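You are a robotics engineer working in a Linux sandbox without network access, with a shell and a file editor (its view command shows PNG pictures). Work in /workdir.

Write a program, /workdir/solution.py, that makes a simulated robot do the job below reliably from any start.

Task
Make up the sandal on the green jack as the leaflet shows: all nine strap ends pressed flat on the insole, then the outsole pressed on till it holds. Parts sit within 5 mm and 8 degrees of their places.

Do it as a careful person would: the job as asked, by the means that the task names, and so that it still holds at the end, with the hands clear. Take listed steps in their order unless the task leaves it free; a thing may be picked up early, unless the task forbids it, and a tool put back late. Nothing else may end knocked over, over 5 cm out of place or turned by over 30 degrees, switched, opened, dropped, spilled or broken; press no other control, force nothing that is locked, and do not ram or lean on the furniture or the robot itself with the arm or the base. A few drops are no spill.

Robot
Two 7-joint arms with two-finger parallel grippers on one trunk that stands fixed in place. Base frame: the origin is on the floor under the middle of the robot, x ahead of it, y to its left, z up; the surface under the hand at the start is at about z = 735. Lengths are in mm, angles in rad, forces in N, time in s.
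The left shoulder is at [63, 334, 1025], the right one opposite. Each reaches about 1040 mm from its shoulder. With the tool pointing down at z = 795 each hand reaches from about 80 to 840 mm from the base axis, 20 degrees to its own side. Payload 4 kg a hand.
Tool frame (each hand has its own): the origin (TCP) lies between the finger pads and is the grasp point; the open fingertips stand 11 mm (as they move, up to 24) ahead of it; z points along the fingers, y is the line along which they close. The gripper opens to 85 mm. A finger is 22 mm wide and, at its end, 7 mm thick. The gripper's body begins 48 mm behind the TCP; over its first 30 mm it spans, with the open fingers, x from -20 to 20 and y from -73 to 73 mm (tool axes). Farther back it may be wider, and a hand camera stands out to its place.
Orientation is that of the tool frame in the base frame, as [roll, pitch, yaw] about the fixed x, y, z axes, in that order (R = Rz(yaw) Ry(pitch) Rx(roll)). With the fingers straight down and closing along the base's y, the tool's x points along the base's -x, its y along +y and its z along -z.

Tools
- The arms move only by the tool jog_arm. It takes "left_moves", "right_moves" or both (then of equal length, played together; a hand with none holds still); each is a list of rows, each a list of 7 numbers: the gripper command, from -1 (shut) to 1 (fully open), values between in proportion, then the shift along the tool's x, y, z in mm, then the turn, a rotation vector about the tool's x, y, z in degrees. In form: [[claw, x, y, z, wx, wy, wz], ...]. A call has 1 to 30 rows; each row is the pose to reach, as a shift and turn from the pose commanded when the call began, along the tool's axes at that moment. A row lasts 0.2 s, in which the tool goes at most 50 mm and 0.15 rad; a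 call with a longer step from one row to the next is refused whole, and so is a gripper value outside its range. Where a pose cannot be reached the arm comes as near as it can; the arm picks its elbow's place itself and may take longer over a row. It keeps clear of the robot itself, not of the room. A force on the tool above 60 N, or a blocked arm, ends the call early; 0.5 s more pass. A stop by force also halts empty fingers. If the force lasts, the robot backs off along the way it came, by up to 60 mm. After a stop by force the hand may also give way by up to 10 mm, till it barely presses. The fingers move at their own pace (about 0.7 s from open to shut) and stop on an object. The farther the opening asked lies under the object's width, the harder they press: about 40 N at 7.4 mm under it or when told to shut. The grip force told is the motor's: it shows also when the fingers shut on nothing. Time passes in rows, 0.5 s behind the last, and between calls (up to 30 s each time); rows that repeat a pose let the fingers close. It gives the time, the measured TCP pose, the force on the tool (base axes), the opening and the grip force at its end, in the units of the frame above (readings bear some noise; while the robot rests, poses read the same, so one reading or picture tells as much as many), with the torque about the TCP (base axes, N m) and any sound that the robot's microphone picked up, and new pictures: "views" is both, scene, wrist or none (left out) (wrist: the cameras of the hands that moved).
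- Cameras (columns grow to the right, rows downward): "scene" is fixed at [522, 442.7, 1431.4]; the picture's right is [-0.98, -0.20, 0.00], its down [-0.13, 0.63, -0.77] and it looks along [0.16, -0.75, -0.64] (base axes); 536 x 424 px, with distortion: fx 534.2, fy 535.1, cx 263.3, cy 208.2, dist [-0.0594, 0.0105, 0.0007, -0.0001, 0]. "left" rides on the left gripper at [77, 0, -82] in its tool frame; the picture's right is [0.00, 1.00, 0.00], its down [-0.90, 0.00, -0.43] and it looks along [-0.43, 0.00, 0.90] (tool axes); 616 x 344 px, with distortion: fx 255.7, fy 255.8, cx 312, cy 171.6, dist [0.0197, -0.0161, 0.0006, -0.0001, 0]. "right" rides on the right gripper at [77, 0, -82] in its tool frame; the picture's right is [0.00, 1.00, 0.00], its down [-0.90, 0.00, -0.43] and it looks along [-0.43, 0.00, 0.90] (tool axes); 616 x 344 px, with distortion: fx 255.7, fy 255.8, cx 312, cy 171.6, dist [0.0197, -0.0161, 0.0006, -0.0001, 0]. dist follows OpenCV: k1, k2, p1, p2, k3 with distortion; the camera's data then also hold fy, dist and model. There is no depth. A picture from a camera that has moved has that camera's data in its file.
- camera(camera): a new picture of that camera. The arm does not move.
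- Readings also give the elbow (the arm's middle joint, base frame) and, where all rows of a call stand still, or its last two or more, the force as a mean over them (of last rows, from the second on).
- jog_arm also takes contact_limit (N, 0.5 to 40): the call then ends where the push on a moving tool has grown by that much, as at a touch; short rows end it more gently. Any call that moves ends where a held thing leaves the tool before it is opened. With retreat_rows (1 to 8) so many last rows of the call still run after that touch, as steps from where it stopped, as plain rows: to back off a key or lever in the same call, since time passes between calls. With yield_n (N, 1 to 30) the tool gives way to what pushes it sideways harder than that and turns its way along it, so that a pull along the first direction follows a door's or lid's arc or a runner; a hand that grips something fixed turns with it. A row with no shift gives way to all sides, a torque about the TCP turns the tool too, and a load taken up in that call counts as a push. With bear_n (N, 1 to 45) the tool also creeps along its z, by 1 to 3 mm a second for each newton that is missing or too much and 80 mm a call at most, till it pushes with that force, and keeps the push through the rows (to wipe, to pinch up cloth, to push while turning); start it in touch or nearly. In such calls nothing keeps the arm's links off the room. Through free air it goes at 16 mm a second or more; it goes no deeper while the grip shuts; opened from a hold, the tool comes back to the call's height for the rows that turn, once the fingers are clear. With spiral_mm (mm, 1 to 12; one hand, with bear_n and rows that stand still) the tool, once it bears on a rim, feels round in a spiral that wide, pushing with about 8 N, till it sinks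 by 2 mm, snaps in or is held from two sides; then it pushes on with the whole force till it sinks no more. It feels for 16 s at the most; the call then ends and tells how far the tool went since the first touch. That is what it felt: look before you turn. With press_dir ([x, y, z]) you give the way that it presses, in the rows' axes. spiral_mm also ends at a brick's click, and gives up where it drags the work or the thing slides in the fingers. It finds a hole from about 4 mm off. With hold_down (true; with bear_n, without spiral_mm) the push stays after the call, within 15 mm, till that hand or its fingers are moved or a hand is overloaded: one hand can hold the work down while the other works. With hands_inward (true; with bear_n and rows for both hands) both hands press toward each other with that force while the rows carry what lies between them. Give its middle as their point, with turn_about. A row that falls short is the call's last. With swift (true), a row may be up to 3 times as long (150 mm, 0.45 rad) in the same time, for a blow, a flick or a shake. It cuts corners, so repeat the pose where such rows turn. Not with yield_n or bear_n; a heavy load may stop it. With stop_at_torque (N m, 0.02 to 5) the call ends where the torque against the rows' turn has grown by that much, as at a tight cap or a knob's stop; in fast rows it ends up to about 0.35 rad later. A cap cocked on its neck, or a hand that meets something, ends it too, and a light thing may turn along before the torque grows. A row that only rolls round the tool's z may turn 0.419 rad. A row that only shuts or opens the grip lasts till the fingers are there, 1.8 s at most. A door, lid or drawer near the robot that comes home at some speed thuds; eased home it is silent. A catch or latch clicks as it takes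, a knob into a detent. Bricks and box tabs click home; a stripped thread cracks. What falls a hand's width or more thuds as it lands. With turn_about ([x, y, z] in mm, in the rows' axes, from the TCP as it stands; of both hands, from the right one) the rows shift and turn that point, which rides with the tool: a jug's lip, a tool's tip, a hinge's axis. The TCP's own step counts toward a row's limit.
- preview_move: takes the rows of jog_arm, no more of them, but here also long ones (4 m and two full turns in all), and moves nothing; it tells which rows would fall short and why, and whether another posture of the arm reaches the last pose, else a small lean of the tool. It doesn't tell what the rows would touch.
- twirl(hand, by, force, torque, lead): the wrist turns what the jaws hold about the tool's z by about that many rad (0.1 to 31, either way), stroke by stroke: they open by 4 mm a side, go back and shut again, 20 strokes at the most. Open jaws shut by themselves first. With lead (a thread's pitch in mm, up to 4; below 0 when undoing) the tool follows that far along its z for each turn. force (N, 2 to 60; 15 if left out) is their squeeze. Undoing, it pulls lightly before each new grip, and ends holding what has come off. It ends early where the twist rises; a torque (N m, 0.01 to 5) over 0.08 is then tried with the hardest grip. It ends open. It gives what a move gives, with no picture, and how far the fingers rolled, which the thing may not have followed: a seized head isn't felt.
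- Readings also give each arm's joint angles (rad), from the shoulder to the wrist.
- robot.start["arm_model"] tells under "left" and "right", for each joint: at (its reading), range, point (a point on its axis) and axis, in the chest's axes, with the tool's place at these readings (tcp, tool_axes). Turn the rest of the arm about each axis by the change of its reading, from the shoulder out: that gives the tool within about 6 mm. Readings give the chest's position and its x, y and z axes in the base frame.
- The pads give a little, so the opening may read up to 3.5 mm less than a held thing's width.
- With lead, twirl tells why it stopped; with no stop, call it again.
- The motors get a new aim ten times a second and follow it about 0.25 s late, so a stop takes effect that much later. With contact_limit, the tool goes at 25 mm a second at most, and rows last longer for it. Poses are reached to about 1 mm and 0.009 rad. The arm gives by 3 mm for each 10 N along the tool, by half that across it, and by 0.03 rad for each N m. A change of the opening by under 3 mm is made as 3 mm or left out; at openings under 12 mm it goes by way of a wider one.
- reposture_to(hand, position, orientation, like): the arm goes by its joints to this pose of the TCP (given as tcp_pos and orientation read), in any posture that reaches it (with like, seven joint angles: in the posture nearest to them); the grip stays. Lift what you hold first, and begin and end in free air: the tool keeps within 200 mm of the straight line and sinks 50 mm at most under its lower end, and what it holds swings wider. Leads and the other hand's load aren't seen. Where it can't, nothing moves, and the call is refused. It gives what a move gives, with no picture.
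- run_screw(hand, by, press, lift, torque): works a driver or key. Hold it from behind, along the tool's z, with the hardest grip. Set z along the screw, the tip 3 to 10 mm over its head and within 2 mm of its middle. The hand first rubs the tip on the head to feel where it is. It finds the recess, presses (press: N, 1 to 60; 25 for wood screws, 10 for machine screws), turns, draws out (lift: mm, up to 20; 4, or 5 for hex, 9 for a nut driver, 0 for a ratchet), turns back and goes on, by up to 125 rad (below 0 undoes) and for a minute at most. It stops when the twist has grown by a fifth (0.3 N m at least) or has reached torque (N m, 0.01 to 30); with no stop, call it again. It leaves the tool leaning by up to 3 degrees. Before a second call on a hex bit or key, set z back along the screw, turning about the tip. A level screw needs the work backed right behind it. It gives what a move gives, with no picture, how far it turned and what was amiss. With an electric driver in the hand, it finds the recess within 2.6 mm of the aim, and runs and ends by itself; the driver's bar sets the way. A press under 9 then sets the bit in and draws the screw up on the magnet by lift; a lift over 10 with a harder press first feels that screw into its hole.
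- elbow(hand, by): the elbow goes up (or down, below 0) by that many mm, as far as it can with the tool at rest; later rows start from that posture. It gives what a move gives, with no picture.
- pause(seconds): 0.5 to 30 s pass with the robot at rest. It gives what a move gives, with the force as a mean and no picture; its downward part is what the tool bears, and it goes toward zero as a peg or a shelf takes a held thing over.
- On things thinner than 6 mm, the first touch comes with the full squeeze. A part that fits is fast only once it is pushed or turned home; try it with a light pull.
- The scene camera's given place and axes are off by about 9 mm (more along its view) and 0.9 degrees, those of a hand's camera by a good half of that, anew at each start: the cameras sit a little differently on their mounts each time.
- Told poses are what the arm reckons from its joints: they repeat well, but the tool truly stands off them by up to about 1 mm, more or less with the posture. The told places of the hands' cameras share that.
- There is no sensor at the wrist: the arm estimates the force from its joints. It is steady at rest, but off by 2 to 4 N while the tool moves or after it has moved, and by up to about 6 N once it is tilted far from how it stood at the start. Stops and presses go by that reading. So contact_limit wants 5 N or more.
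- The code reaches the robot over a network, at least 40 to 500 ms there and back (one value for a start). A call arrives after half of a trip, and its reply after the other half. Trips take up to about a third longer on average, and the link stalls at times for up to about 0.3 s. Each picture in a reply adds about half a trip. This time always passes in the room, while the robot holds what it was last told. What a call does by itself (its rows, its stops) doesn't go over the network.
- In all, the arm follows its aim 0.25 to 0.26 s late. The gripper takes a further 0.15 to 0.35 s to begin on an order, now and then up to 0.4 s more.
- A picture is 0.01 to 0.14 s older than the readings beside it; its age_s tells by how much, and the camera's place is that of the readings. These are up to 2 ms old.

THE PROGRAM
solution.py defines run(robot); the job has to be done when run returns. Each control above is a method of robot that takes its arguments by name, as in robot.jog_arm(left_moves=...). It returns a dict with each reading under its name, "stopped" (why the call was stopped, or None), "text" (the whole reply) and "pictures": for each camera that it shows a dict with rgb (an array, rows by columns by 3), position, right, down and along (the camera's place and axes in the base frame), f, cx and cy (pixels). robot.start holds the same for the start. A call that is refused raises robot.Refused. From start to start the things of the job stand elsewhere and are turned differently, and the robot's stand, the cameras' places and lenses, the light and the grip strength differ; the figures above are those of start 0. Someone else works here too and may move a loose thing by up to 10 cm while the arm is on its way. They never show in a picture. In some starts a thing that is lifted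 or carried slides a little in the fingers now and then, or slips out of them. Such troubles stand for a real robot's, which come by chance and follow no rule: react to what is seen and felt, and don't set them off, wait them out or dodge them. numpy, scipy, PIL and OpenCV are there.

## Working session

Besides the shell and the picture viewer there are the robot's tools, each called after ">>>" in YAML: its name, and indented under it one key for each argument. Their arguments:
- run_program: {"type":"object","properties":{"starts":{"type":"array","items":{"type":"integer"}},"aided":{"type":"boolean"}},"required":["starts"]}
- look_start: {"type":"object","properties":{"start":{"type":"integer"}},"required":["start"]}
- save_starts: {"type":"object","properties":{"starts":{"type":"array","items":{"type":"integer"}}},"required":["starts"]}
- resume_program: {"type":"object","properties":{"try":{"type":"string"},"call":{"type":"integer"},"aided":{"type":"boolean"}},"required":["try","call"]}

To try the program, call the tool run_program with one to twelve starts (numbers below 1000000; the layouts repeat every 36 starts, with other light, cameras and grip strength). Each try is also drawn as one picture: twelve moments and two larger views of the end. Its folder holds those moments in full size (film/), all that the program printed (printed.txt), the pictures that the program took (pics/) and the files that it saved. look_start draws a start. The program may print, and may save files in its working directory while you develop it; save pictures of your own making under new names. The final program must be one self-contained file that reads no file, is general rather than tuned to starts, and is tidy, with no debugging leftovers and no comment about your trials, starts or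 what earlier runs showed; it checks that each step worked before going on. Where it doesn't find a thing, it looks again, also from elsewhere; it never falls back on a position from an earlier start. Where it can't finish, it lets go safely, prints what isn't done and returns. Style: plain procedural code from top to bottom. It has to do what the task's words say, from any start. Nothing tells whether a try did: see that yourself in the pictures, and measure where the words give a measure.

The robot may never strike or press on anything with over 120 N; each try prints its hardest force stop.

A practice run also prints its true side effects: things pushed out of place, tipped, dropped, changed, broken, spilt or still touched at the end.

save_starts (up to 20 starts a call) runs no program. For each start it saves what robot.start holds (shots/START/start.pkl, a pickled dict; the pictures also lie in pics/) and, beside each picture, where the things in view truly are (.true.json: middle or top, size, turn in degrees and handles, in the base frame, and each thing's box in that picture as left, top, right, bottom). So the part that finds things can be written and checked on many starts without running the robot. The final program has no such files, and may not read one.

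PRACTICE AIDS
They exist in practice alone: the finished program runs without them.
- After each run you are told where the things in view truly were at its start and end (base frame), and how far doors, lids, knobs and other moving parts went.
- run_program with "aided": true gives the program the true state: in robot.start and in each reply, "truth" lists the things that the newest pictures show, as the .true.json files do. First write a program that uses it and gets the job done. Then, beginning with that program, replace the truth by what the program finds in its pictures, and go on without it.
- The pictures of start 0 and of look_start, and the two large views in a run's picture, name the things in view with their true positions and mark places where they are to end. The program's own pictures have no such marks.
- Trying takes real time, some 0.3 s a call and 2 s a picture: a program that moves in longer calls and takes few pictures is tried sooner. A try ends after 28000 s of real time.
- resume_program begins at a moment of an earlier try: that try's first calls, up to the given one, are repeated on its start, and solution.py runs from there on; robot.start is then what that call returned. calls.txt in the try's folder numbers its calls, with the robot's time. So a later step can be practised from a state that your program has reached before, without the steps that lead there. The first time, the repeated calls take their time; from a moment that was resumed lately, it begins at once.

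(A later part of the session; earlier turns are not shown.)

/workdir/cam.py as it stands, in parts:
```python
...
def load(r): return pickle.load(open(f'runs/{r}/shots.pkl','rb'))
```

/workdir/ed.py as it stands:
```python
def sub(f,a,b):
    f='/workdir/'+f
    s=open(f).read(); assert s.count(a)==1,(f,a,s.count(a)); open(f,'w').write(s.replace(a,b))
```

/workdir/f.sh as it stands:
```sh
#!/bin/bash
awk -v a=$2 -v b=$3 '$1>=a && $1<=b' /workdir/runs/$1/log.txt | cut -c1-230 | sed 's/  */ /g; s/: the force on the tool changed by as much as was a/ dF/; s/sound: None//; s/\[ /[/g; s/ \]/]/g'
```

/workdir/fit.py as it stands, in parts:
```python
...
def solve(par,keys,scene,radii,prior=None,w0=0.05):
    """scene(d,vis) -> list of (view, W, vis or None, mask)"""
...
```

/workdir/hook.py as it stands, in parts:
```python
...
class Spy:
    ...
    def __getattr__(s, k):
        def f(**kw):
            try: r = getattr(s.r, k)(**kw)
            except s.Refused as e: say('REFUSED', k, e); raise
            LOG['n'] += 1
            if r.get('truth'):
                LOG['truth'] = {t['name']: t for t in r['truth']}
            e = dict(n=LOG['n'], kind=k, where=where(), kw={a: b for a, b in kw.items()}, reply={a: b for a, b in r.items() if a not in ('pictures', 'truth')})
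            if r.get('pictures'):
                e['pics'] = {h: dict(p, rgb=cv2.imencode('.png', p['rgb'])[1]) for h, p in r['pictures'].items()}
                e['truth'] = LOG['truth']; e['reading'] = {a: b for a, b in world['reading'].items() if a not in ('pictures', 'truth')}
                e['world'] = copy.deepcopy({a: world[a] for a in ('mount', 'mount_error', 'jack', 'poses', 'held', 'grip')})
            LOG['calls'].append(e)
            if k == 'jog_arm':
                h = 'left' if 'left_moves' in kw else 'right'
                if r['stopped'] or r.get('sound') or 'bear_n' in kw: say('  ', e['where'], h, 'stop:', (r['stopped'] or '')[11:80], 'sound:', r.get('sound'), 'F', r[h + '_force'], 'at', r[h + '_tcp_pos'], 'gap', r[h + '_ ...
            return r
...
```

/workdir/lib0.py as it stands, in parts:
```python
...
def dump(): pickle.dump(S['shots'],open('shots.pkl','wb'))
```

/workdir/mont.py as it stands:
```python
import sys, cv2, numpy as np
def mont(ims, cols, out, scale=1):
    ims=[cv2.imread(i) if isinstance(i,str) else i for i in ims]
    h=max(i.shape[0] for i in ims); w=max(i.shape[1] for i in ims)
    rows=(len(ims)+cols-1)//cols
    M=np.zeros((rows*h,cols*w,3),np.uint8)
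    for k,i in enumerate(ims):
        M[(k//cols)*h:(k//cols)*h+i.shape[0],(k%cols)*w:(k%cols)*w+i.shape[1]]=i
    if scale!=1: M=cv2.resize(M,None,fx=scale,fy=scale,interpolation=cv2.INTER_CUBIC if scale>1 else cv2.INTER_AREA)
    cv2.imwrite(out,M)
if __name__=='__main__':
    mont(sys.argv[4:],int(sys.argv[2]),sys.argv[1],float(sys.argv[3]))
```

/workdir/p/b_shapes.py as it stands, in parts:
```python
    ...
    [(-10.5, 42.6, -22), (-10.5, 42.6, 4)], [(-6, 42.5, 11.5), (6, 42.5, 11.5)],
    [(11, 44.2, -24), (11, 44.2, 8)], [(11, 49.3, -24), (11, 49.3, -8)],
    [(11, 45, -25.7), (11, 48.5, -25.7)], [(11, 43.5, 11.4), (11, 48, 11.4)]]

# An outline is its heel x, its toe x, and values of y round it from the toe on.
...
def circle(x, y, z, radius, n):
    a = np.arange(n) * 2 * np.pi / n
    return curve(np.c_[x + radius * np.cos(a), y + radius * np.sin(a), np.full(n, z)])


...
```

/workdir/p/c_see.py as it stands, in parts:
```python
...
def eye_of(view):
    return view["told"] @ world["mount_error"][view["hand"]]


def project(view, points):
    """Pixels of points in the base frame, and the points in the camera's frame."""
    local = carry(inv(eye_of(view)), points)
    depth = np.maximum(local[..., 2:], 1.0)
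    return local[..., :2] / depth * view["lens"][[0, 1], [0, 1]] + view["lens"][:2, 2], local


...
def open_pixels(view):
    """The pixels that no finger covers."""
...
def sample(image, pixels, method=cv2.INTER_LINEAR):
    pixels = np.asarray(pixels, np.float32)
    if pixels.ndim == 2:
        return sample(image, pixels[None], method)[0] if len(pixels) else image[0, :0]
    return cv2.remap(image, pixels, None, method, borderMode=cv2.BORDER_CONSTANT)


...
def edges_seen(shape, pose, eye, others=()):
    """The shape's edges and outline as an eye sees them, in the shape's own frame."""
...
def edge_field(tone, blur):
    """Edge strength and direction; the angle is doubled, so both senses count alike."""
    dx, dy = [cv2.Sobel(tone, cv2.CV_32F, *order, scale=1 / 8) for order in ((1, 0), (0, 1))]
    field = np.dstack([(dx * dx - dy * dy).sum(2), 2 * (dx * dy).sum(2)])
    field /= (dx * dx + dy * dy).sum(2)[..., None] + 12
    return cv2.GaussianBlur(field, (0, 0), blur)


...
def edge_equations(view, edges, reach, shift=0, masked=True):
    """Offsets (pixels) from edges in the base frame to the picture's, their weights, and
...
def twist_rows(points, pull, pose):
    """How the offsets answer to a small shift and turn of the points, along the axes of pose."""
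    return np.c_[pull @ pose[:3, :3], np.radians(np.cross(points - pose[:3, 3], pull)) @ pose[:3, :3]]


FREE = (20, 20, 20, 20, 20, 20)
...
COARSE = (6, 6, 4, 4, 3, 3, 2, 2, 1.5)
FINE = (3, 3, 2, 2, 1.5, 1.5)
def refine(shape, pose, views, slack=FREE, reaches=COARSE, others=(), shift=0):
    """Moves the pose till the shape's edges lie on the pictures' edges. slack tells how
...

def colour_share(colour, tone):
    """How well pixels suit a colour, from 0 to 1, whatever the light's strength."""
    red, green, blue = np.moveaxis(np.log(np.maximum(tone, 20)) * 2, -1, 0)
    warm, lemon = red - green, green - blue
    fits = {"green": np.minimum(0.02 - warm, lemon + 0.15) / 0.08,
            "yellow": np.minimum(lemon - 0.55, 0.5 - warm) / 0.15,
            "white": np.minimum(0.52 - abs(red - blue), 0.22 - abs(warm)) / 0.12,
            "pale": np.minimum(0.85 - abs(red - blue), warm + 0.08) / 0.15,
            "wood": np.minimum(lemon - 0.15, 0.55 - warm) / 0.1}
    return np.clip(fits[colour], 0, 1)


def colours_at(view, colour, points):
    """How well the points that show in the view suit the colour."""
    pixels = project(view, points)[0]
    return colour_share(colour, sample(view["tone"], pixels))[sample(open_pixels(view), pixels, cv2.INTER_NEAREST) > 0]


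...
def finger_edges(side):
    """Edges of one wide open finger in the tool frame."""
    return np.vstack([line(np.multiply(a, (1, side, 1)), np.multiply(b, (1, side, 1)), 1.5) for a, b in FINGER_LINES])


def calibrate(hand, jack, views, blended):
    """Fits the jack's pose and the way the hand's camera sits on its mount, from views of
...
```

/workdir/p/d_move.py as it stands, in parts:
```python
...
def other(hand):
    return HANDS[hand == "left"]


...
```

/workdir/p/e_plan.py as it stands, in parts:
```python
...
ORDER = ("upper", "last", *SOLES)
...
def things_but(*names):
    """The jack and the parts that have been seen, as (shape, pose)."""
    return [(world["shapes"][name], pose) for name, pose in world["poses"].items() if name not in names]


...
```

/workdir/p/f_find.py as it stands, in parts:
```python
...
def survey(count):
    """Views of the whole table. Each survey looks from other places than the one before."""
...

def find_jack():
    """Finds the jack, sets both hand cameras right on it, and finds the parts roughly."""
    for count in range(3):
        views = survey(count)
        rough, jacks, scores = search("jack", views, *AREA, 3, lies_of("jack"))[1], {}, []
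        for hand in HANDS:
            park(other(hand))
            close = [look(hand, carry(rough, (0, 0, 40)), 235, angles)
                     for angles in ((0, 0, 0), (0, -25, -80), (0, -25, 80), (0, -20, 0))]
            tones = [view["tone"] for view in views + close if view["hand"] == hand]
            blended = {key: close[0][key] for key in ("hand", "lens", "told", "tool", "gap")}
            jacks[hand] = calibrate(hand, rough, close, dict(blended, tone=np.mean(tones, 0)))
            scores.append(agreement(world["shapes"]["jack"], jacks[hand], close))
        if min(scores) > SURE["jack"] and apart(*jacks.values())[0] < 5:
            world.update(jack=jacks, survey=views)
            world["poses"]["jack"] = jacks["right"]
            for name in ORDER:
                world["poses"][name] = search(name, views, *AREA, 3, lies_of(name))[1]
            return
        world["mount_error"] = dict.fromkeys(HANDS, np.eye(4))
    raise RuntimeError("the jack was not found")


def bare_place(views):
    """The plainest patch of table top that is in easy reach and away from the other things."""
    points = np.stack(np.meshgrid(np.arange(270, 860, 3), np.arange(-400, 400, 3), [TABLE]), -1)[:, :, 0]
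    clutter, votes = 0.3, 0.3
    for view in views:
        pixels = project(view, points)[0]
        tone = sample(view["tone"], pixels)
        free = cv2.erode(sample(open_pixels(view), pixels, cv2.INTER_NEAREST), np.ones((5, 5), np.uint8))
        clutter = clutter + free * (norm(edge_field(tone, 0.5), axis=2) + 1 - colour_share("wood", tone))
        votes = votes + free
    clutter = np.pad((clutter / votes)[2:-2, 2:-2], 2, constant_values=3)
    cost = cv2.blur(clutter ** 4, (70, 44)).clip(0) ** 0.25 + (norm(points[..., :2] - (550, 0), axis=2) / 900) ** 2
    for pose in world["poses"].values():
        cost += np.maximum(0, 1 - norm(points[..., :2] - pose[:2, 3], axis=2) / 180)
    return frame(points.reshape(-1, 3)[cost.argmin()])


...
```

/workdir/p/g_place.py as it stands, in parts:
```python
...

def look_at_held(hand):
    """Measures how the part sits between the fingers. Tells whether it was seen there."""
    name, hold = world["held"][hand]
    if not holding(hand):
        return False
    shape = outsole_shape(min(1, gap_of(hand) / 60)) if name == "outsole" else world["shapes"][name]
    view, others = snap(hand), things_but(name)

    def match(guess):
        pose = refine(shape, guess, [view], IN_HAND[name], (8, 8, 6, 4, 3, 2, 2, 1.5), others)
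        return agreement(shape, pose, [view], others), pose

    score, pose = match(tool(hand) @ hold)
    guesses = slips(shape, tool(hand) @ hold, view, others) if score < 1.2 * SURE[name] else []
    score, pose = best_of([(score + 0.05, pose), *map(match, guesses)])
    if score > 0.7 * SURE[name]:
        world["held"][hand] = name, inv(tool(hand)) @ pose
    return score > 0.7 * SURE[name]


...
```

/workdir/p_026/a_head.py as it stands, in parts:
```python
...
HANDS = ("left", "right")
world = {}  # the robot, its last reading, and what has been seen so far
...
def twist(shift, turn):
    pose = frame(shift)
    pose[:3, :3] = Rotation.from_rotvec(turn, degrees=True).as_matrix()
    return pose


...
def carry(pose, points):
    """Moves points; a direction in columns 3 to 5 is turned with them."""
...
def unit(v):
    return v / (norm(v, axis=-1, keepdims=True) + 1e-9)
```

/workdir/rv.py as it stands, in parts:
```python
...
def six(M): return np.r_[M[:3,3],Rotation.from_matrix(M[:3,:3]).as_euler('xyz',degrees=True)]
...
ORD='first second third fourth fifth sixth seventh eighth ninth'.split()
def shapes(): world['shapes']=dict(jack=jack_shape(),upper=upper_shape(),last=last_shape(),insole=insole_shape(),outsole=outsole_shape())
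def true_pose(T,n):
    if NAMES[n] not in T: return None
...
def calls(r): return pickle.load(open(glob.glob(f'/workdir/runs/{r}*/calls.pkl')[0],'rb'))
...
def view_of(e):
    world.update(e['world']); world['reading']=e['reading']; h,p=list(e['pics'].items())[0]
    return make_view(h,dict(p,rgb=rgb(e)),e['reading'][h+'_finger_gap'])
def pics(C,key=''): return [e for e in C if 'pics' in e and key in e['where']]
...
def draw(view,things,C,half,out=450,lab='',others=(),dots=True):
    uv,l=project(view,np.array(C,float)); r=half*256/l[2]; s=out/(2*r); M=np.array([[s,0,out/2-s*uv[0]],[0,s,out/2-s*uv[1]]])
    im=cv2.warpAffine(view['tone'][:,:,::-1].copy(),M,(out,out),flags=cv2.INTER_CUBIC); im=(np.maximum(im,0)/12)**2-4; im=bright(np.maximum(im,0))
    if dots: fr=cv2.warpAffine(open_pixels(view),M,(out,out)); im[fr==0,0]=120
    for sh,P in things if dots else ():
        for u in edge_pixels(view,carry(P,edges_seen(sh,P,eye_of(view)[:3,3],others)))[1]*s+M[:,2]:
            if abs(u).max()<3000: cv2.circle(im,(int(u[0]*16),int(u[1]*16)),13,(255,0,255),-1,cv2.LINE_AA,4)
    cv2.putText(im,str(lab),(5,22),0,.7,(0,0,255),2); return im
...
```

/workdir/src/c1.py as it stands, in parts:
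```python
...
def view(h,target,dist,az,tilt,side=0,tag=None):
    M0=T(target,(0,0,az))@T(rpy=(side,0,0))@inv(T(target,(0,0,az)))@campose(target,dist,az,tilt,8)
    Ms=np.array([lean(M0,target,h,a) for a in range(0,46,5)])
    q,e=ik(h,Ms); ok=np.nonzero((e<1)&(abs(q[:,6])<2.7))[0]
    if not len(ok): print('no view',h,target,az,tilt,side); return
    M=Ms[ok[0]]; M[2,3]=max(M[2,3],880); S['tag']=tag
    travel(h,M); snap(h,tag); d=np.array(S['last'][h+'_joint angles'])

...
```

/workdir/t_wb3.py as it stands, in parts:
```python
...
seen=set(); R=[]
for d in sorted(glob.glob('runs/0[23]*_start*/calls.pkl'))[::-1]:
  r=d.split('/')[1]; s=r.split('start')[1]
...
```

```bash
cd /workdir && export OMP_NUM_THREADS=1 OPENBLAS_NUM_THREADS=1; rm -rf p_030; cp -r p p_030; cat > e1.py <<'E'
from ed import sub
sub('p/c_see.py','''def colour_share(colour, tone):
    """How well pixels suit a colour, from 0 to 1, whatever the light's strength."""
    red, green, blue = np.moveaxis(np.log(np.maximum(tone, 20)) * 2, -1, 0)
''','''def white_balance(views):
    """The gains that take a camera's colour cast out, judged by the hand's grey finger pads."""
    pads = list(product(range(-5, 9, 2), (-42.6, 42.6), range(-20, 1, 2)))
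    tones = np.vstack([sample(view["tone"], project(view, carry(view["tool"], pads))[0]) for view in views])
    cast = np.log(np.median(tones, 0) / PAD_TINT)
    cast -= cast.mean()
    cast -= np.clip(cast, -0.02, 0.02)
    return np.exp(cast.max() - cast)


def colour_share(view, colour, pixels):
    """How well pixels suit a colour, from 0 to 1, whatever the light's strength."""
    tone = np.clip(sample(view["tone"], pixels) * world["gains"][view["hand"]], 20, 193)
    red, green, blue = np.moveaxis(2 * np.log(tone), -1, 0)
''')
sub('p/c_see.py','np.minimum(lemon - 0.55, 0.5 - warm)','np.minimum(lemon - 0.55, 0.6 - warm)')
sub('p/c_see.py','colour_share(colour, sample(view["tone"], pixels))[','colour_share(view, colour, pixels)[')
sub('p/f_find.py','''        tone = sample(view["tone"], pixels)
        free = cv2.erode(sample(open_pixels(view), pixels, cv2.INTER_NEAREST), np.ones((5, 5), np.uint8))
        clutter = clutter + free * (norm(edge_field(tone, 0.5), axis=2) + 1 - colour_share("wood", tone))
''','''        edges = norm(edge_field(sample(view["tone"], pixels), 0.5), axis=2)
        free = cv2.erode(sample(open_pixels(view), pixels, cv2.INTER_NEAREST), np.ones((5, 5), np.uint8))
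        clutter = clutter + free * (edges + 1 - colour_share(view, "wood", pixels))
''')
sub('p/f_find.py','''        views = survey(count)
        rough,''','''        views = survey(count)
        world["gains"] = {hand: white_balance([view for view in views if view["hand"] == hand]) for hand in HANDS}
        rough,''')
sub('p/b_shapes.py','''    [(11, 44.2, -24), (11, 44.2, 8)], [(11, 49.3, -24), (11, 49.3, -8)],
    [(11, 45, -25.7), (11, 48.5, -25.7)], [(11, 43.5, 11.4), (11, 48, 11.4)]]
''','''    [(11, 44.2, -24), (11, 44.2, 8)], [(11, 49.3, -24), (11, 49.3, -8)], [(11, 43.5, 8.6), (11, 48, 8.6)]]
PAD_TINT = (1.045, 1.0, 0.92)  # of the finger pads over a wooden top
''')
sub('hook.py',"('mount', 'mount_error', 'jack', 'poses', 'held', 'grip')}","('mount', 'mount_error', 'jack', 'poses', 'held', 'grip', 'gains') if a in world}")
sub('rv.py',"shapes()\n","shapes(); world['gains']=dict.fromkeys(HANDS,np.ones(3))\n") if open('rv.py').read().count("shapes()\n")==1 else print('check rv')
E
python e1.py; grep -h calibrate runs/0{25,26,27,30}_*/log.txt | cut -d' ' -f3- | sed 's/  */ /g' | sort | uniq | awk '{print}' | head -70
```

```text
calibrate left [ 605.8 -205.3 -4.5] [-0.4 -3.8 5.8 0.3 0.3 -0.4]
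calibrate left [ 611.5 -114.8 6.6] [-0.2 -0.3 -7.3 -0.1 0.8 -0.2]
calibrate left [ 615.4 -124.3 11.5] [-3.8 -0.8 6.1 -0.1 -0.3 -0.5]
calibrate left [ 616. -110.1 5.4] [ 1.3 -0.2 0.1 -0.6 0.4 -0.4]
calibrate left [ 616.1 -110.4 5.4] [ 1.4 -0.1 -0. -0.5 0.4 -0.4]
calibrate left [ 616.8 -116. 3. ] [-3.9 -4.5 -2.9 0.2 0.6 0.1]
calibrate left [ 616.9 -116. 2.9] [-3.9 -4.4 -3.2 0.2 0.6 0.1]
calibrate left [ 617.9 -213.9 10.6] [ 1.8 -4.5 -5.9 -0.4 0.1 -0. ]
calibrate left [ 620.7 -122.7 2.2] [-0.5 1.7 7.9 -0.3 0.4 -0.5]
calibrate left [ 622.7 -157.3 3.9] [-6.2 -0.4 -4.1 -0.2 0.3 -0.5]
calibrate left [ 623.9 -201.6 -5.1] [ 3.9 -3.9 -8.4 -0.6 -0. -0. ]
calibrate left [ 626.6 -205.7 -3.6] [ 0.6 -6.8 12.6 -0.5 -0.2 0.5]
calibrate left [ 626.9 -205.6 -3.7] [ 0.7 -6.8 12.6 -0.5 -0.3 0.5]
calibrate left [ 634.8 -248.9 -9.4] [ 9.6 -0.1 3.6 0. -0.2 -0.5]
calibrate left [ 635.1 -306. -8.4] [ 5.6 3.3 4.8 0.3 -0.4 -0.6]
calibrate left [ 635.2 -152.1 3.3] [-0.9 -3.1 8.1 -0.4 0.1 -0.4]
calibrate left [ 653.6 -214.1 -6.3] [ 5.9 -2.3 -7.6 -0.1 0.3 0. ]
calibrate left [ 653.7 -214.4 -6.5] [ 6.1 -2.2 -7.5 -0. 0.3 0.2]
calibrate left [ 659.5 -238.9 -8.8] [ 1.9 3.5 2.3 -0.5 -0.3 0. ]
calibrate left [ 660.6 -142. 12.6] [ 0.8 -1.9 14.7 -0.5 -0.3 0.1]
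calibrate left [ 664.1 -123. 1. ] [ 0.7 -1.7 3.9 0.1 0. 0.1]
calibrate left [ 664.2 -122.7 1.2] [ 0.7 -1.8 4. 0. -0. -0. ]
calibrate left [ 664.3 -122.8 1.2] [ 0.6 -1.8 4.1 0.1 0.1 -0. ]
calibrate left [ 664.5 -122.8 1.1] [ 0.7 -1.8 4. 0.1 -0. 0.1]
calibrate left [621.1 -21.5 12.8] [ 4.4 -0.8 4.3 -0. 0.2 0.3]
calibrate left [745.9 54.7 30.6] [-0.6 -5.1 2.1 -0.5 0.1 0.2]
calibrate left [746. 54.8 30.7] [-0.7 -5.1 2.1 -0.5 0.1 0.1]
calibrate left [746. 54.8 30.7] [-0.8 -5.1 2.3 -0.5 0.2 0.1]
calibrate right [ 605.5 -204.8 -4.3] [-1.8 0.8 -6.6 -0.2 -0.1 -0.2]
calibrate right [ 612.3 -116.3 6.4] [ 2.4 -3.3 8.3 -0.3 0.1 0.2]
calibrate right [ 615.6 -124.6 11.1] [ 4.7 -6.6 1.5 -0.4 0.2 0. ]
calibrate right [ 616.5 -117.6 3. ] [ 0.9 1.4 -1.6 -0.8 0.1 0.2]
calibrate right [ 616.6 -117.5 2.9] [ 0.9 1.5 -1.7 -0.7 0.1 0.2]
calibrate right [ 616.6 -214.5 10.2] [ 3.6 1.9 0.6 -0.1 0.1 -0. ]
calibrate right [ 617.3 -110.9 5.4] [-6.5 0.2 -2.6 -0.6 0.1 0.3]
calibrate right [ 617.3 -111. 5.4] [-6.6 0.1 -2.4 -0.6 0.1 0.3]
calibrate right [ 620.2 -122.9 2.6] [-0.1 -3.3 -3.2 0.7 0.1 -0. ]
calibrate right [ 623. -157.9 3.8] [-2. -1.5 -6.1 -0.2 -0.5 -0.2]
calibrate right [ 624.5 -202.2 -5.1] [ -0.6 -5.6 -11.5 -0.1 -0.4 -0.3]
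calibrate right [ 626.2 -205.7 -3.7] [ 4.9 4.9 4.6 -0. 0.5 0.1]
calibrate right [ 626.2 -205.7 -3.8] [ 5.1 4.8 4.7 -0. 0.4 0.1]
calibrate right [ 635.4 -152. 3.5] [-1.7 -3.6 8.4 -0.7 -0.1 -0. ]
calibrate right [ 635.5 -248.9 -9.4] [-3.6 1.5 -2.2 -0.1 0.8 -0.1]
calibrate right [ 635.6 -306. -8.3] [ 2.6 0.3 9.7 -0.6 -0.3 -0.6]
calibrate right [ 653.3 -212.6 -6.1] [-0.3 -0.7 8.6 0.2 -0.7 0. ]
calibrate right [ 653.4 -212.4 -6. ] [-0.4 -0.7 8.6 0.2 -0.6 -0. ]
calibrate right [ 659.5 -239.3 -8.8] [-2.1 3. 2.1 -0.6 0.1 -0.2]
calibrate right [ 661.5 -142.2 12.3] [ 4.7 3. -1.8 -0.4 -0.2 0.1]
calibrate right [ 664.3 -123.2 1.3] [-2.5 -0.2 8.5 -0.2 -0.5 0.1]
calibrate right [ 664.4 -123.1 1.3] [-2.5 -0.4 8.9 -0.2 -0.5 0.1]
calibrate right [ 664.5 -123.1 1.3] [-2.5 -0.4 8.9 -0.2 -0.5 0.1]
calibrate right [ 664.6 -123.1 1.2] [-2.3 -0.3 8.7 -0.2 -0.6 0.2]
calibrate right [621. -21.9 12.8] [ 4.9 -1.3 7.5 -0.3 -0.3 0.2]
calibrate right [748.2 55.4 30.9] [-1.5 -0.5 15.8 -0.4 0.4 -0.1]
calibrate right [748.3 55.2 30.7] [-1.3 -0.3 15.5 -0.3 0.4 -0. ]
calibrate right [748.3 55.4 30.8] [-1.6 -0.4 15.8 -0.3 0.4 -0.2]
```

```bash
cd /workdir && export OMP_NUM_THREADS=1 OPENBLAS_NUM_THREADS=1; cat > t_cal.py <<'E'
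exec(open("rv.py").read())
C=calls(sys.argv[1]); h=sys.argv[2]
P=pics(C,'find_jack'); later=[e for e in pics(C) if len(e['world']['poses'])==5][0]
V=[view_of(e) for e in P]; world.update(later['world']); J=dict(world['jack']); world['jack']={}
mine=[v for v in V if v['hand']==h]; close=mine[-4:]
bl={key: close[0][key] for key in ("hand", "lens", "told", "tool", "gap")}; bl['tone']=np.mean([v['tone'] for v in mine],0)
j=calibrate(h,J[other(h)],close,bl); print(six(j),six(world['mount_error'][h])); world['jack']=J
for v in close: print(six(v['tool']), norm(eye_of(v)[:3,3]-j[:3,3]), six(inv(j)@refine(world['shapes']['jack'],j,[v],FREE,FINE)))
ims=[draw(v,[(world['shapes']['jack'],j)],carry(j,(0,0,40)),110,600) for v in close]
for side in (-1,1):
    E=carry(bl['tool'],finger_edges(side)); sh,o,w,p=edge_equations(bl,E,3,0,False); print(o.round(1))
    im=draw(bl,[],carry(bl['tool'],(0,44*side,-5)),25,600,dots=False); uv,l=project(bl,carry(bl['tool'],(0,44*side,-5))); s=600/(2*25*256/l[2])
    for u in (project(bl,E[:,:3])[0]-uv)*s+300: cv2.circle(im,(int(u[0]),int(u[1])),2,(255,0,255),-1)
    ims.append(im)
mont(ims,3,'v/a.png',.85)
E
python t_cal.py 030_start32 right; ./f.sh 030_start32 0 1000 | cut -c1-170
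```

```text
[748.2  55.4 734.3  -0.    0.   30.9] [-1.5 -0.6 15.9 -0.4  0.4 -0.1]
[695.3  54.3 906.9 179.6 -17.4   0.3] 257.45779120790087 [-0.1  0.   1.4 -0.2  0.  -0.1]
[ 570.1  -16.8  900.7 -180.   -42.4  -80.3] 325.6427706309602 [-3.1  0.2  0.8  0.6  1.2 -0.1]
[727.3 -44.5 901.  179.8 -42.3  79.8] 280.019176986612 [-0.9 -1.4  0.7 -1.2  0.8 -0.2]
[652.6  54.2 900.4 179.6 -37.7   0.5] 274.12763168161564 [-0.5  0.2  1.8 -0.2  0.3 -0.1]
[-2.9  0.   0.1  0.1  0.3  0.1  0.1  0.1  0.2  0.2  0.3  0.1  0.1  0.2  0.1  0.2 -1.4 -1.6 -1.5 -1.6 -1.7 -1.8 -1.8 -1.9 -0.3 -0.4 -0.4 -0.4 -0.2 -0.4 -0.2 -0.4 -0.4 -0.3 -0.2 -0.3 -0.4
 -0.4 -0.2 -0.3 -0.4 -0.4 -0.4 -0.2 -0.2  0.2  0.1  0.1  0.3  0.   0.1  0.3  0.3  0.3  0.3 -0.  -1.5 -2.  -1.9]
[ 1.6 -0.3 -0.3 -0.1 -0.1 -0.1 -0.1 -0.   0.1 -0.  -0.  -0.   0.1  0.1  0.1  0.1  2.1  2.4  2.4  2.4  2.5  2.6  2.6  2.6  0.3 -0.1 -0.  -0.1  0.2  0.   0.2  0.3  0.3  0.3  0.2  0.1  0.4
  0.1  0.2  0.3  0.3  0.3  0.3  0.2  0.3 -0.8 -0.8 -0.6 -0.4 -0.6 -0.5 -0.3 -0.4 -0.4 -0.5 -0.6  2.1  2.7  2.6]
28 54s search jack 0.52 [744. 55.3 734.3 -0. -0. 30.7] 
37 78s calibrate left [746. 54.8 30.7] [-0.7 -5.1 2.1 -0.5 0.1 0.1]
47 109s calibrate right [748.2 55.4 30.9] [-1.5 -0.5 15.8 -0.4 0.4 -0.1]
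47 109s search upper 0.43 [645.1 90.2 769.1 1.5 -0.1 -3.8] err [-1. -0.9 -0.3 1.5 -0. -2.3] tilt 0
47 109s search last 0.61 [760.4 -77.6 785.6 0.9 0.4 8.] err [0.5 0.3 -0.4 0.9 0.4 1.] tilt 0
47 109s search insole 0.62 [920.7 -35.3 748. 2.8 -0.2 -67.2] err [0.2 -0.4 -1. 2.8 -0.2 -0.2] tilt 0
47 109s search outsole 0.89 [803.7 253.7 740.6 -0.6 0.2 -57.5] err [-0.7 0.2 -1.4 -0.6 0.2 0.5] tilt 0
47 109s stopover left (array([618., -229., 741., 0., 0., 0.]), 'roll -0 pitch -40 yaw 18 flip 0 cost 14.1')
54 138s measure insole 0.87 rel [103.9 -166.9 14.3 -1.3 -0. -98.] err [0.5 -0.7 -0.4 -1.3 -0. -0.3] tilt 0
54 138s stopover left (array([618., -229., 741., 0., 0., 0.]), 'roll -0 pitch -40 yaw 30 flip 0 cost 16.6')
62 157s grip insole left True score 0.78 gap 46.1 roll -0 pitch -40 yaw 30 flip 0 cost 16.6
66 164s held True 0.76 gap 46.1 rel [-258.1 -180.9 156.7 0.6 1.6 -37.] err [0.5 -0.5 -1. 0.6 1.6 -0.3] tilt 1
69 169s held True 0.83 gap 46.1 rel [-255.2 -178.1 40.9 -0.2 0.3 -30.6] err [0.4 0.4 -0.8 -0.2 0.3 0.1] tilt 0
74 175s free_sole/bring/lay left stop: row 7 (left hand) dFs  F [-0.5, 0.1, 2.0] at [568.6, -232.3, 758.5] gap 46.1
76 181s lay True
83 192s measure insole 0.87 rel [-256.4 -177.2 2.7 2.6 0.1 -30.6] err [-1. 0.5 -0. 2.6 0.1 0.1] tilt 0
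89 205s measure upper 0.62 rel [-67.8 82.5 35.2 0.7 0.3 -32.4] err [-0.5 0. 0. 0.7 0.3 -0.2] tilt 0
94 218s grip upper left True score 0.61 gap 14.0 roll -0 pitch -20 yaw 90 flip 1 cost 2.6
98 224s held True 0.67 gap 14.0 rel [6.4 -2.2 185.5 -0.2 0. -0.3] err [-0.4 -0.4 -0.7 -0.2 0. -0.3] tilt 0
101 227s held True 0.62 gap 14.0 rel [6.5 -2.7 120.1 -0.1 0. 0.3] err [-0.7 -0.6 -0.8 -0. 0.4 -0.3] tilt 0
106 233s place/bring/lay left stop: row 6 (left hand) dFs  F [-0.6, 0.6, 3.6] at [713.7, 72.7, 853.8] gap 14.0
108 240s lay True
115 250s measure upper 0.60 rel [7.2 -1.3 85. -0. 0.3 0.1] err [-0.5 -0. -0.1 -0.2 0.3 -0.] tilt 0
115 250s PLACED upper u[7.7 -1.3 85.1 0.1] [125.0, 125.0, 125.0, 125.0, 125.0, 125.0, 125.0, 125.0, 125.0]
122 268s measure last 0.63 rel [-56.9 -121.7 51.1 -0.8 -1.1 -23.7] err [1.8 -0.4 -0.6 -0.8 -1.1 0.2] tilt 0
129 280s grip last right True score 0.59 gap 46.1 roll -0 pitch -10 yaw -0 flip 0 cost 1.2
133 286s held True 0.58 gap 46.1 rel [-12.4 0. 183.2 -0.1 -0. 1.] err [2.7 -0.4 -0.5 -0.1 -0. 0.9] tilt 2
136 290s held True 0.55 gap 46.1 rel [5.1 0.2 115.9 -0.2 0.8 0.1] err [2.3 -1. -1.8 -0.2 0.8 1.] tilt 2
141 298s place/bring/lay right stop: row 6 (right hand) dF  F [0.0, -0.2, 1.2] at [710.2, 33.5, 848.9] gap 46.1
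143 304s lay True
150 315s measure last 0.53 rel [5.2 1.3 82.1 1.4 1. -0.] err [1.8 -0.8 -0.6 1.4 1. 0.9] tilt 0
150 315s search last 0.48 [752.1 59.5 816.5 0.4 1.9 31.3] err [2.1 -0.6 -0.5 0.4 1.9 1.3] tilt 0
150 315s measure last 0.53 rel [5.2 1.4 82.4 0.9 2. -0.1] err [1.8 -0.8 -0.3 0.9 2. 0.8] tilt 0
150 315s measure upper 0.47 rel [7.2 -1.2 84.5 0.7 -0.1 0.2] err [1.6 -0.6 -0.6 0.5 -0. 0.5] tilt 0
150 315s PLACED last u[5.6 -0.6 85.1 -0.3] l[3.4 2.1 82.7 -0.9] [125.0, 125.0, 125.0, 125.0, 125.0, 125.0, 125.0, 125.0, 125.0]
156 328s measure insole 0.83 rel [-257.2 -177.7 0.4 0.4 0.2 -30.8] err [1.7 -0.1 -2.2 0.4 0.2 0.1] tilt 0
156 328s stopover right (array([516., -79., 741., 0., 0., 0.]), 'roll 0 pitch 0 yaw 6 flip 0 cost 5.5')
162 350s grip insole right True score 0.61 gap 44.0 roll 0 pitch 0 yaw 6 flip 0 cost 5.5
166 356s held True 0.71 gap 44.0 rel [-268.5 2. 152.9 0.6 0.2 -28.7] err [0.8 0.2 -2.8 0.6 0.2 0.2] tilt 1
169 361s held True 0.68 gap 44.0 rel [-268.3 4.7 42.2 -0.5 -0.6 -30.4] err [0.6 -0.3 -2.5 -0.5 -0.6 0.5] tilt 2
176 373s lay True
183 384s measure insole 0.77 rel [-266.8 3.3 0.3 1.7 0.4 -30.9] err [1.5 0.2 -2.4 1.7 0.4 0.] tilt 0
183 384s stopover None None
184 418s END u[5.5 -0.3 84.7 0.1] l[3.4 2.1 82.7 -0.9] [None, None, None, None, None, None, None, None, None] cpu 76.127797557
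```

View /workdir/v/a.png

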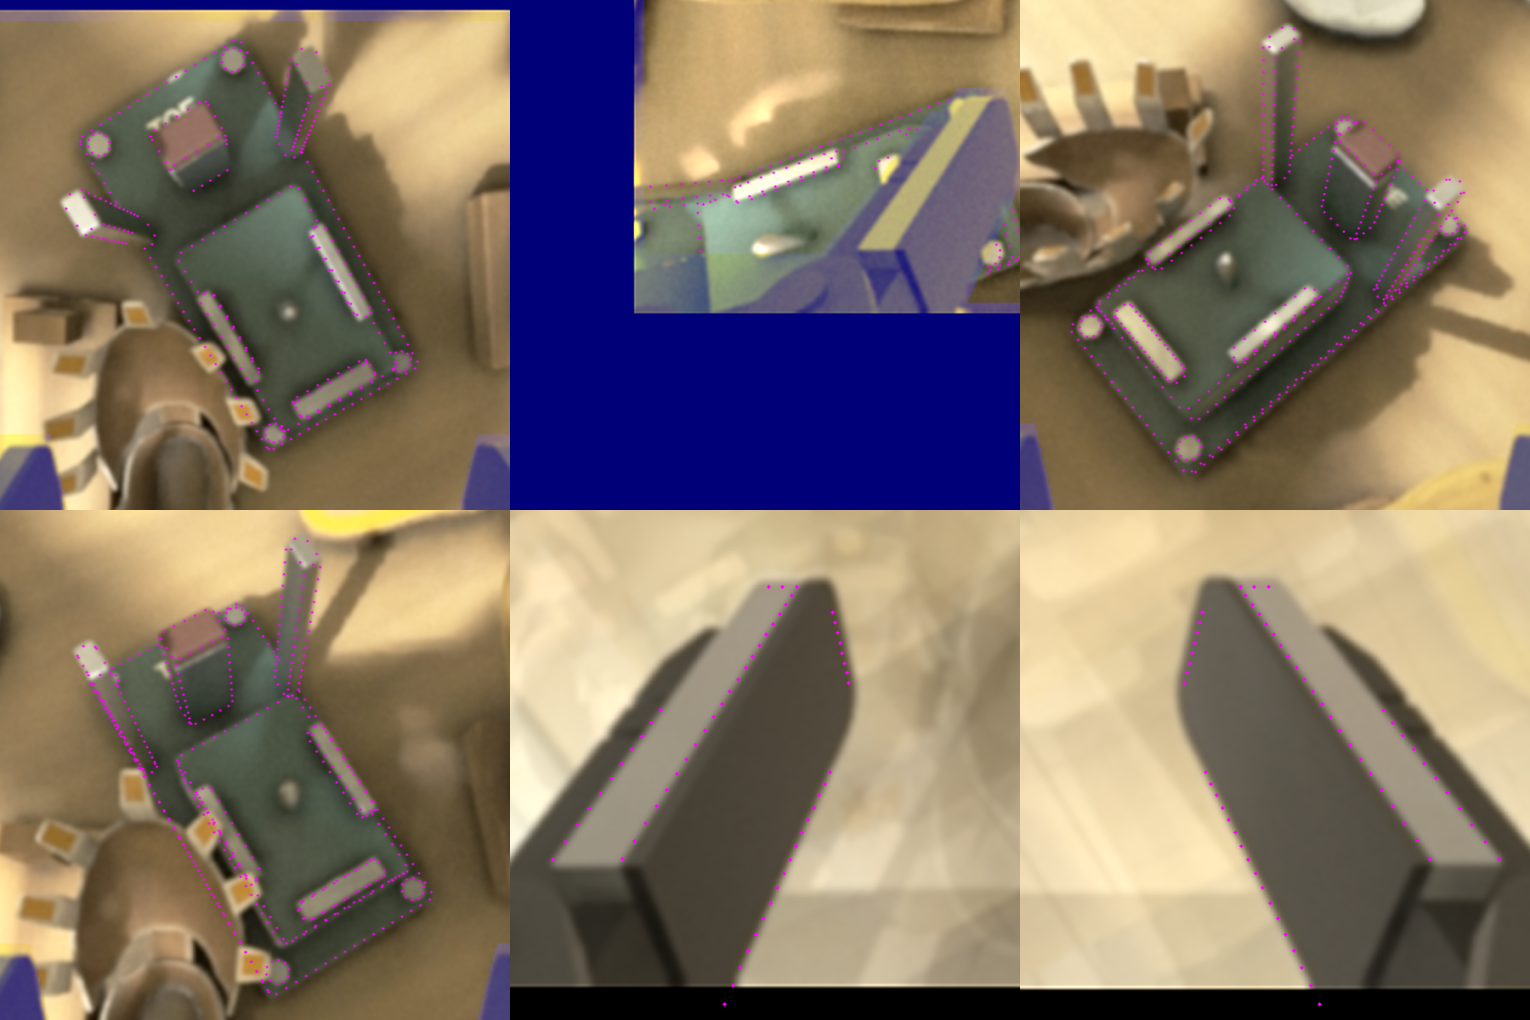

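```bash
cd /workdir && export OMP_NUM_THREADS=1 OPENBLAS_NUM_THREADS=1; cat > t_cal2.py <<'E'
exec(open("rv.py").read())
def calib(hand, jack, views, blended, fw=1, zs=.01, fs=1e-4):
    shape, gone = world["shapes"]["jack"], np.zeros(13)
    world["mount_error"][hand] = np.eye(4); L0=views[0]['lens'].copy()
    for reach, shift in [(4, 20), (4, 14), (4, 8), (4,0),(4,0),(3, 0), (3, 0), (2, 0), (2, 0), (1.5, 0), (1.5, 0)]:
        stiffness = np.diag(1 / np.square([20,20,zs,.005,.005,20, 3, 3, 6, *[0.02 if shift > 10 else 0.3] * 3, fs if not shift else 1e-4]))
        left, right = stiffness.copy(), -stiffness @ gone
        sets = [(view, carry(jack, edges_seen(shape, jack, eye_of(view)[:3, 3])), True) for view in views]
        sets += [(blended, carry(blended["tool"], finger_edges(side)), False) for side in (-1, 1)]
        for view, edges, on_jack in sets:
            shown, offset, weight, pull = edge_equations(view, edges, reach if on_jack else max(reach,3), shift, on_jack)
            weight=weight*(1 if on_jack else fw)
            points = edges[shown, :3]; E=eye_of(view); loc=carry(inv(E),points)
            df=((pull@E[:3,:3])[:,:2]*loc[:,:2]).sum(1)/100
            rows = np.c_[twist_rows(points, pull, jack) * on_jack, -twist_rows(points, pull, E),df]
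            left += rows.T * weight @ rows
            right += rows.T * weight @ offset
        step = np.linalg.solve(left, right)
        gone += step
        jack = jack @ twist(step[:3], step[3:6])
        world["mount_error"][hand] = twist(gone[6:9], gone[9:12])
        L=L0.copy(); L[[0,1],[0,1]]*=1+gone[12]/100
        for v in views+[blended]: v['lens']=L
    for v in views+[blended]: v['lens']=L0
    return jack,L,gone
VAR=dict(base={},fw4=dict(fw=4),zfree=dict(zs=1),zfree4=dict(zs=1,fw=4),f=dict(fs=1),f4=dict(fs=1,fw=4),fz=dict(fs=1,zs=1,fw=2))
seen=set(); runs=[]
for d in sorted(glob.glob('runs/0[23]*_start*/calls.pkl'))[::-1]:
    r=d.split('/')[1]; s=r.split('start')[1]
    if s in seen or int(r[:3])<25 or int(r[:3]) in (28,29): continue
    seen.add(s); runs.append(r)
OUT=[]
for r in runs[int(sys.argv[1])::2]:
    C=pickle.load(open(f'runs/{r}/calls.pkl','rb')); P=pics(C,'find_jack'); later=[e for e in pics(C) if len(e['world']['poses'])==5][0]
    V=[view_of(e) for e in P]; J=dict(later['world']['jack'])
    for h in HANDS:
        mine=[v for v in V if v['hand']==h]; close=mine[-4:]
        bl={key: close[0][key] for key in ("hand", "lens", "told", "tool", "gap")}; bl['tone']=np.mean([v['tone'] for v in mine],0)
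        E=[e for e in pics(C,'locate/close_views') if h in e['pics']]; tri=[E[i:i+3] for i in range(0,len(E)-2,3)][:7]
        tests=[]
        for t in tri:
            vs=[view_of(e) for e in t]; T=t[-1]['truth']
            c=[(unit(project(vs[-1],true_pose(T,n)[:3,3])[1])@(0,-.14,1),n) for n in ORDER if true_pose(T,n) is not None]
            if not c: continue
            n=[n for a,n in c if a>max(c)[0]-.02][-1]
            tests.append(('loc',n,true_pose(T,n),vs,things_but(n)))
        for e in [e for e in pics(C,'look_at_held') if h in e['pics']][1::2][:4]:
            v=view_of(e); n=world['held'][h][0]
            if n!='outsole' and true_pose(e['truth'],n) is not None: tests.append(('held',n,true_pose(e['truth'],n),[v],things_but(n)))
        world['mount_error']=dict(world['mount_error']); line_=[]
        for k,a in VAR.items():
            world['jack']={}; j,L,g=calib(h,J[h],close,bl,**a); world['jack']=J
            er=[]
            for kind,n,T,vs,oth in tests:
                for v in vs: v['lens']=L
                p=refine(world['shapes'][n],T,vs,FREE,COARSE,oth); e=p[:3,3]-T[:3,3]
                if norm(e)<6: OUT.append((r,h,k,kind,n,e)); er.append(e[2])
            line_.append(f"{k} mz{g[8]:.1f} jz{g[2]:.1f} f{g[12]:.1f} e{np.mean(er) if er else 0:.1f}")
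        print(r,h[0],' | '.join(line_[i] for i in (0,2,4,6)),flush=True)
pickle.dump(OUT,open(f'/tmp/cal{sys.argv[1]}.pkl','wb'))
E
(python t_cal2.py 0 > /tmp/c0.txt 2>&1 & python t_cal2.py 1 > /tmp/c1.txt 2>&1; wait); cat /tmp/c0.txt /tmp/c1.txt | sed 's/_start/\//; s/ jz-\?0.0//g; s/ f-\?0.0//g'; python - <<'E'
import pickle,numpy as np
np.set_printoptions(precision=2,suppress=True)
O=sum([pickle.load(open(f'/tmp/cal{i}.pkl','rb')) for i in (0,1)],[])
for kind in('loc','held'):
  for k in dict.fromkeys(o[2] for o in O):
    E=np.array([o[5] for o in O if o[2]==k and o[3]==kind]); print(kind,k,len(E),E.mean(0),E.std(0),abs(E).max(0))
E
```

```text
030/4 l base mz4.1 e0.1 | zfree mz3.9 jz0.6 e0.3 | f mz3.2 f0.6 e0.1 | fz mz3.7 jz0.3 f0.2 e0.1
030/4 r base mz8.7 e-0.0 | zfree mz8.3 jz1.1 e0.2 | f mz7.3 f0.9 e-0.1 | fz mz8.2 jz0.8 f0.2 e0.1
030/14 l base mz8.1 e0.0 | zfree mz7.8 jz0.9 e0.0 | f mz7.1 f0.6 e0.0 | fz mz7.8 jz0.9 e0.0
030/14 r base mz8.4 e-0.5 | zfree mz8.0 jz1.0 e-0.4 | f mz6.3 f1.3 e-0.8 | fz mz6.9 jz0.3 f0.9 e-0.7
030/12 l base mz-3.0 e-0.4 | zfree mz-3.2 jz0.5 e-0.3 | f mz-3.4 f0.2 e-0.4 | fz mz-2.7 jz0.8 f-0.3 e-0.3
030/12 r base mz-1.7 e-0.5 | zfree mz-2.2 jz1.4 e-0.1 | f mz-3.8 f1.2 e-0.2 | fz mz-2.9 jz0.9 f0.5 e-0.2
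027/8 l base mz-7.2 e-0.2 | zfree mz-7.2 jz0.1 e-0.2 | f mz-7.2 e-0.2 | fz mz-7.0 jz0.1 f-0.1 e-0.1
027/8 r base mz8.4 e-0.9 | zfree mz8.1 jz0.9 e-0.7 | f mz7.3 f0.7 e-0.9 | fz mz7.8 jz0.6 f0.2 e-0.8
027/33 l base mz14.8 e0.2 | zfree mz14.6 jz0.4 e0.3 | f mz14.3 f0.3 e0.0 | fz mz14.6 jz0.3 f0.1 e0.2
027/33 r base mz-1.9 e-0.1 | zfree mz-2.5 jz1.2 e0.2 | f mz-4.1 f1.2 e-0.1 | fz mz-3.5 jz0.6 f0.7 e-0.0
027/11 l base mz6.3 e-0.4 | zfree mz6.2 jz0.4 e-0.2 | f mz6.0 f0.2 e-0.5 | fz mz6.6 jz0.5 f-0.3 e-0.2
027/11 r base mz1.6 e-0.4 | zfree mz1.2 jz1.2 e-0.2 | f mz-0.2 f1.2 e-0.5 | fz mz0.5 jz0.6 f0.6 e-0.4
026/31 l base mz12.4 e0.0 | zfree mz11.9 jz1.4 e0.0 | f mz11.1 f0.9 e0.0 | fz mz11.7 jz1.1 f0.3 e0.0
026/31 r base mz4.8 e-0.1 | zfree mz4.6 jz0.7 e-0.0 | f mz3.8 f0.7 e-0.1 | fz mz4.6 jz0.7 f0.1 e-0.1
026/1 l base mz7.9 e0.1 | zfree mz7.7 jz0.7 e0.3 | f mz6.6 f0.9 e0.0 | fz mz6.8 jz0.1 f0.8 e0.0
026/1 r base mz-3.3 e-0.6 | zfree mz-3.7 jz0.8 e-0.4 | f mz-4.8 f0.9 e-0.5 | fz mz-4.4 jz0.4 f0.5 e-0.4
025/9 l base mz-5.9 e-0.5 | zfree mz-6.1 jz0.8 e-0.4 | f mz-7.1 f0.7 e-0.4 | fz mz-6.8 jz0.3 f0.5 e-0.4
025/9 r base mz0.6 e-0.3 | zfree mz-0.0 jz1.3 e0.0 | f mz-1.6 f1.2 e-0.2 | fz mz-0.8 jz0.8 f0.6 e-0.1
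025/20 l base mz4.9 e0.0 | zfree mz4.7 jz0.8 e0.0 | f mz4.0 f0.7 e0.0 | fz mz4.6 jz0.6 f0.2 e0.0
025/20 r base mz9.9 e-0.1 | zfree mz9.4 jz1.3 e0.1 | f mz8.3 f1.0 e-0.0 | fz mz9.4 jz1.1 f0.1 e0.1
030/32 l base mz2.2 e-0.4 | zfree mz1.8 jz0.9 e-0.1 | f mz1.0 f0.7 e-0.4 | fz mz1.5 jz0.5 f0.3 e-0.3
030/32 r base mz15.3 e-1.4 | zfree mz14.3 jz2.4 e-0.9 | f mz12.0 f2.4 e-1.0 | fz mz12.9 jz1.5 f1.4 e-0.9
030/13 l base mz3.6 e-0.7 | zfree mz3.3 jz0.9 e-0.7 | f mz2.2 f1.0 e-1.2 | fz mz2.7 jz0.5 f0.5 e-1.0
030/13 r base mz-2.2 e-0.4 | zfree mz-2.5 jz0.7 e-0.2 | f mz-4.0 f1.0 e-0.2 | fz mz-3.5 jz0.2 f0.8 e-0.3
030/10 l base mz-4.0 e0.0 | zfree mz-4.1 jz0.4 e0.0 | f mz-4.1 f0.1 e0.0 | fz mz-3.4 jz0.7 f-0.5 e0.0
030/10 r base mz-6.1 e-0.5 | zfree mz-6.4 jz0.7 e-0.4 | f mz-8.1 f1.1 e-0.5 | fz mz-7.7 f1.0 e-0.5
027/7 l base mz5.7 e0.5 | zfree mz5.5 jz0.8 e0.6 | f mz4.7 f0.8 e0.2 | fz mz4.9 jz0.2 f0.6 e0.3
027/7 r base mz-6.8 e-0.3 | zfree mz-7.3 jz1.2 e-0.0 | f mz-9.3 f1.4 e-0.1 | fz mz-8.7 jz0.5 f1.0 e-0.1
027/3 l base mz0.0 e0.0 | zfree mz-0.4 jz1.0 e0.0 | f mz-0.9 f0.5 e0.0 | fz mz0.5 jz1.3 f-0.5 e0.0
027/3 r base mz-2.7 e0.2 | zfree mz-3.1 jz1.2 e0.4 | f mz-5.6 f1.7 e-0.1 | fz mz-4.6 jz0.4 f1.2 e-0.1
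026/6 l base mz-8.2 e0.0 | zfree mz-8.3 jz0.3 e0.0 | f mz-8.5 f0.2 e0.0 | fz mz-8.2 jz0.3 e0.0
026/6 r base mz-12.0 e-0.2 | zfree mz-12.5 jz1.4 e-0.0 | f mz-15.0 f1.6 e-0.1 | fz mz-14.1 jz0.6 f1.1 e-0.1
026/2 l base mz4.5 e0.0 | zfree mz4.1 jz0.9 e0.3 | f mz3.9 f0.4 e0.0 | fz mz4.9 jz1.0 f-0.4 e0.2
026/2 r base mz7.6 e-0.6 | zfree mz7.2 jz0.9 e-0.4 | f mz6.3 f0.8 e-0.6 | fz mz6.8 jz0.4 f0.4 e-0.6
026/0 l base mz-8.1 e0.0 | zfree mz-9.0 jz1.7 e0.0 | f mz-11.0 f1.5 e0.0 | fz mz-10.2 jz0.9 f0.9 e0.0
026/0 r base mz8.8 e-0.4 | zfree mz8.6 jz0.6 e-0.3 | f mz8.0 f0.5 e-0.4 | fz mz8.8 jz0.6 e-0.4
025/34 l base mz2.4 e0.8 | zfree mz2.1 jz1.0 e0.8 | f mz1.1 f0.9 e0.5 | fz mz1.6 jz0.7 f0.4 e0.6
025/34 r base mz2.3 e-0.5 | zfree mz2.1 jz0.6 e-0.4 | f mz1.1 f0.6 e-0.5 | fz mz2.1 jz0.5 f0.1 e-0.5
loc base 186 [-0.12 -0.06 -0.09] [0.59 0.64 0.61] [1.98 1.99 2.49]
loc fw4 186 [-0.1  -0.08 -0.05] [0.59 0.64 0.61] [1.92 1.82 2.5 ]
loc zfree 186 [ 0.12 -0.08  0.03] [0.68 0.65 0.62] [2.94 1.89 2.51]
loc zfree4 186 [ 0.15 -0.09 -0.  ] [0.69 0.64 0.61] [3.16 1.77 2.5 ]
loc f 186 [-0.13 -0.07 -0.26] [0.63 0.63 0.62] [2.14 1.99 2.17]
loc f4 186 [-0.1  -0.09 -0.24] [0.62 0.64 0.61] [2.12 1.81 2.16]
loc fz 186 [ 0.03 -0.07 -0.13] [0.65 0.64 0.62] [2.66 1.76 2.33]
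held base 51 [ 0.11 -0.11 -1.02] [0.85 0.9  0.67] [4.27 3.02 2.31]
held fw4 51 [ 0.11 -0.13 -0.87] [0.81 0.81 0.68] [4.12 3.14 2.04]
held zfree 51 [ 0.17 -0.16 -0.64] [0.86 0.95 0.68] [4.5  3.05 1.72]
held zfree4 51 [ 0.18 -0.16 -0.67] [0.83 0.95 0.71] [4.25 3.18 1.94]
held f 51 [ 0.2  -0.24 -0.38] [0.83 1.   0.66] [4.24 3.15 1.66]
held f4 51 [ 0.21 -0.19 -0.63] [0.84 0.97 0.7 ] [4.36 3.4  1.96]
held fz 51 [ 0.19 -0.21 -0.56] [0.82 0.97 0.7 ] [4.31 3.4  1.87]
```

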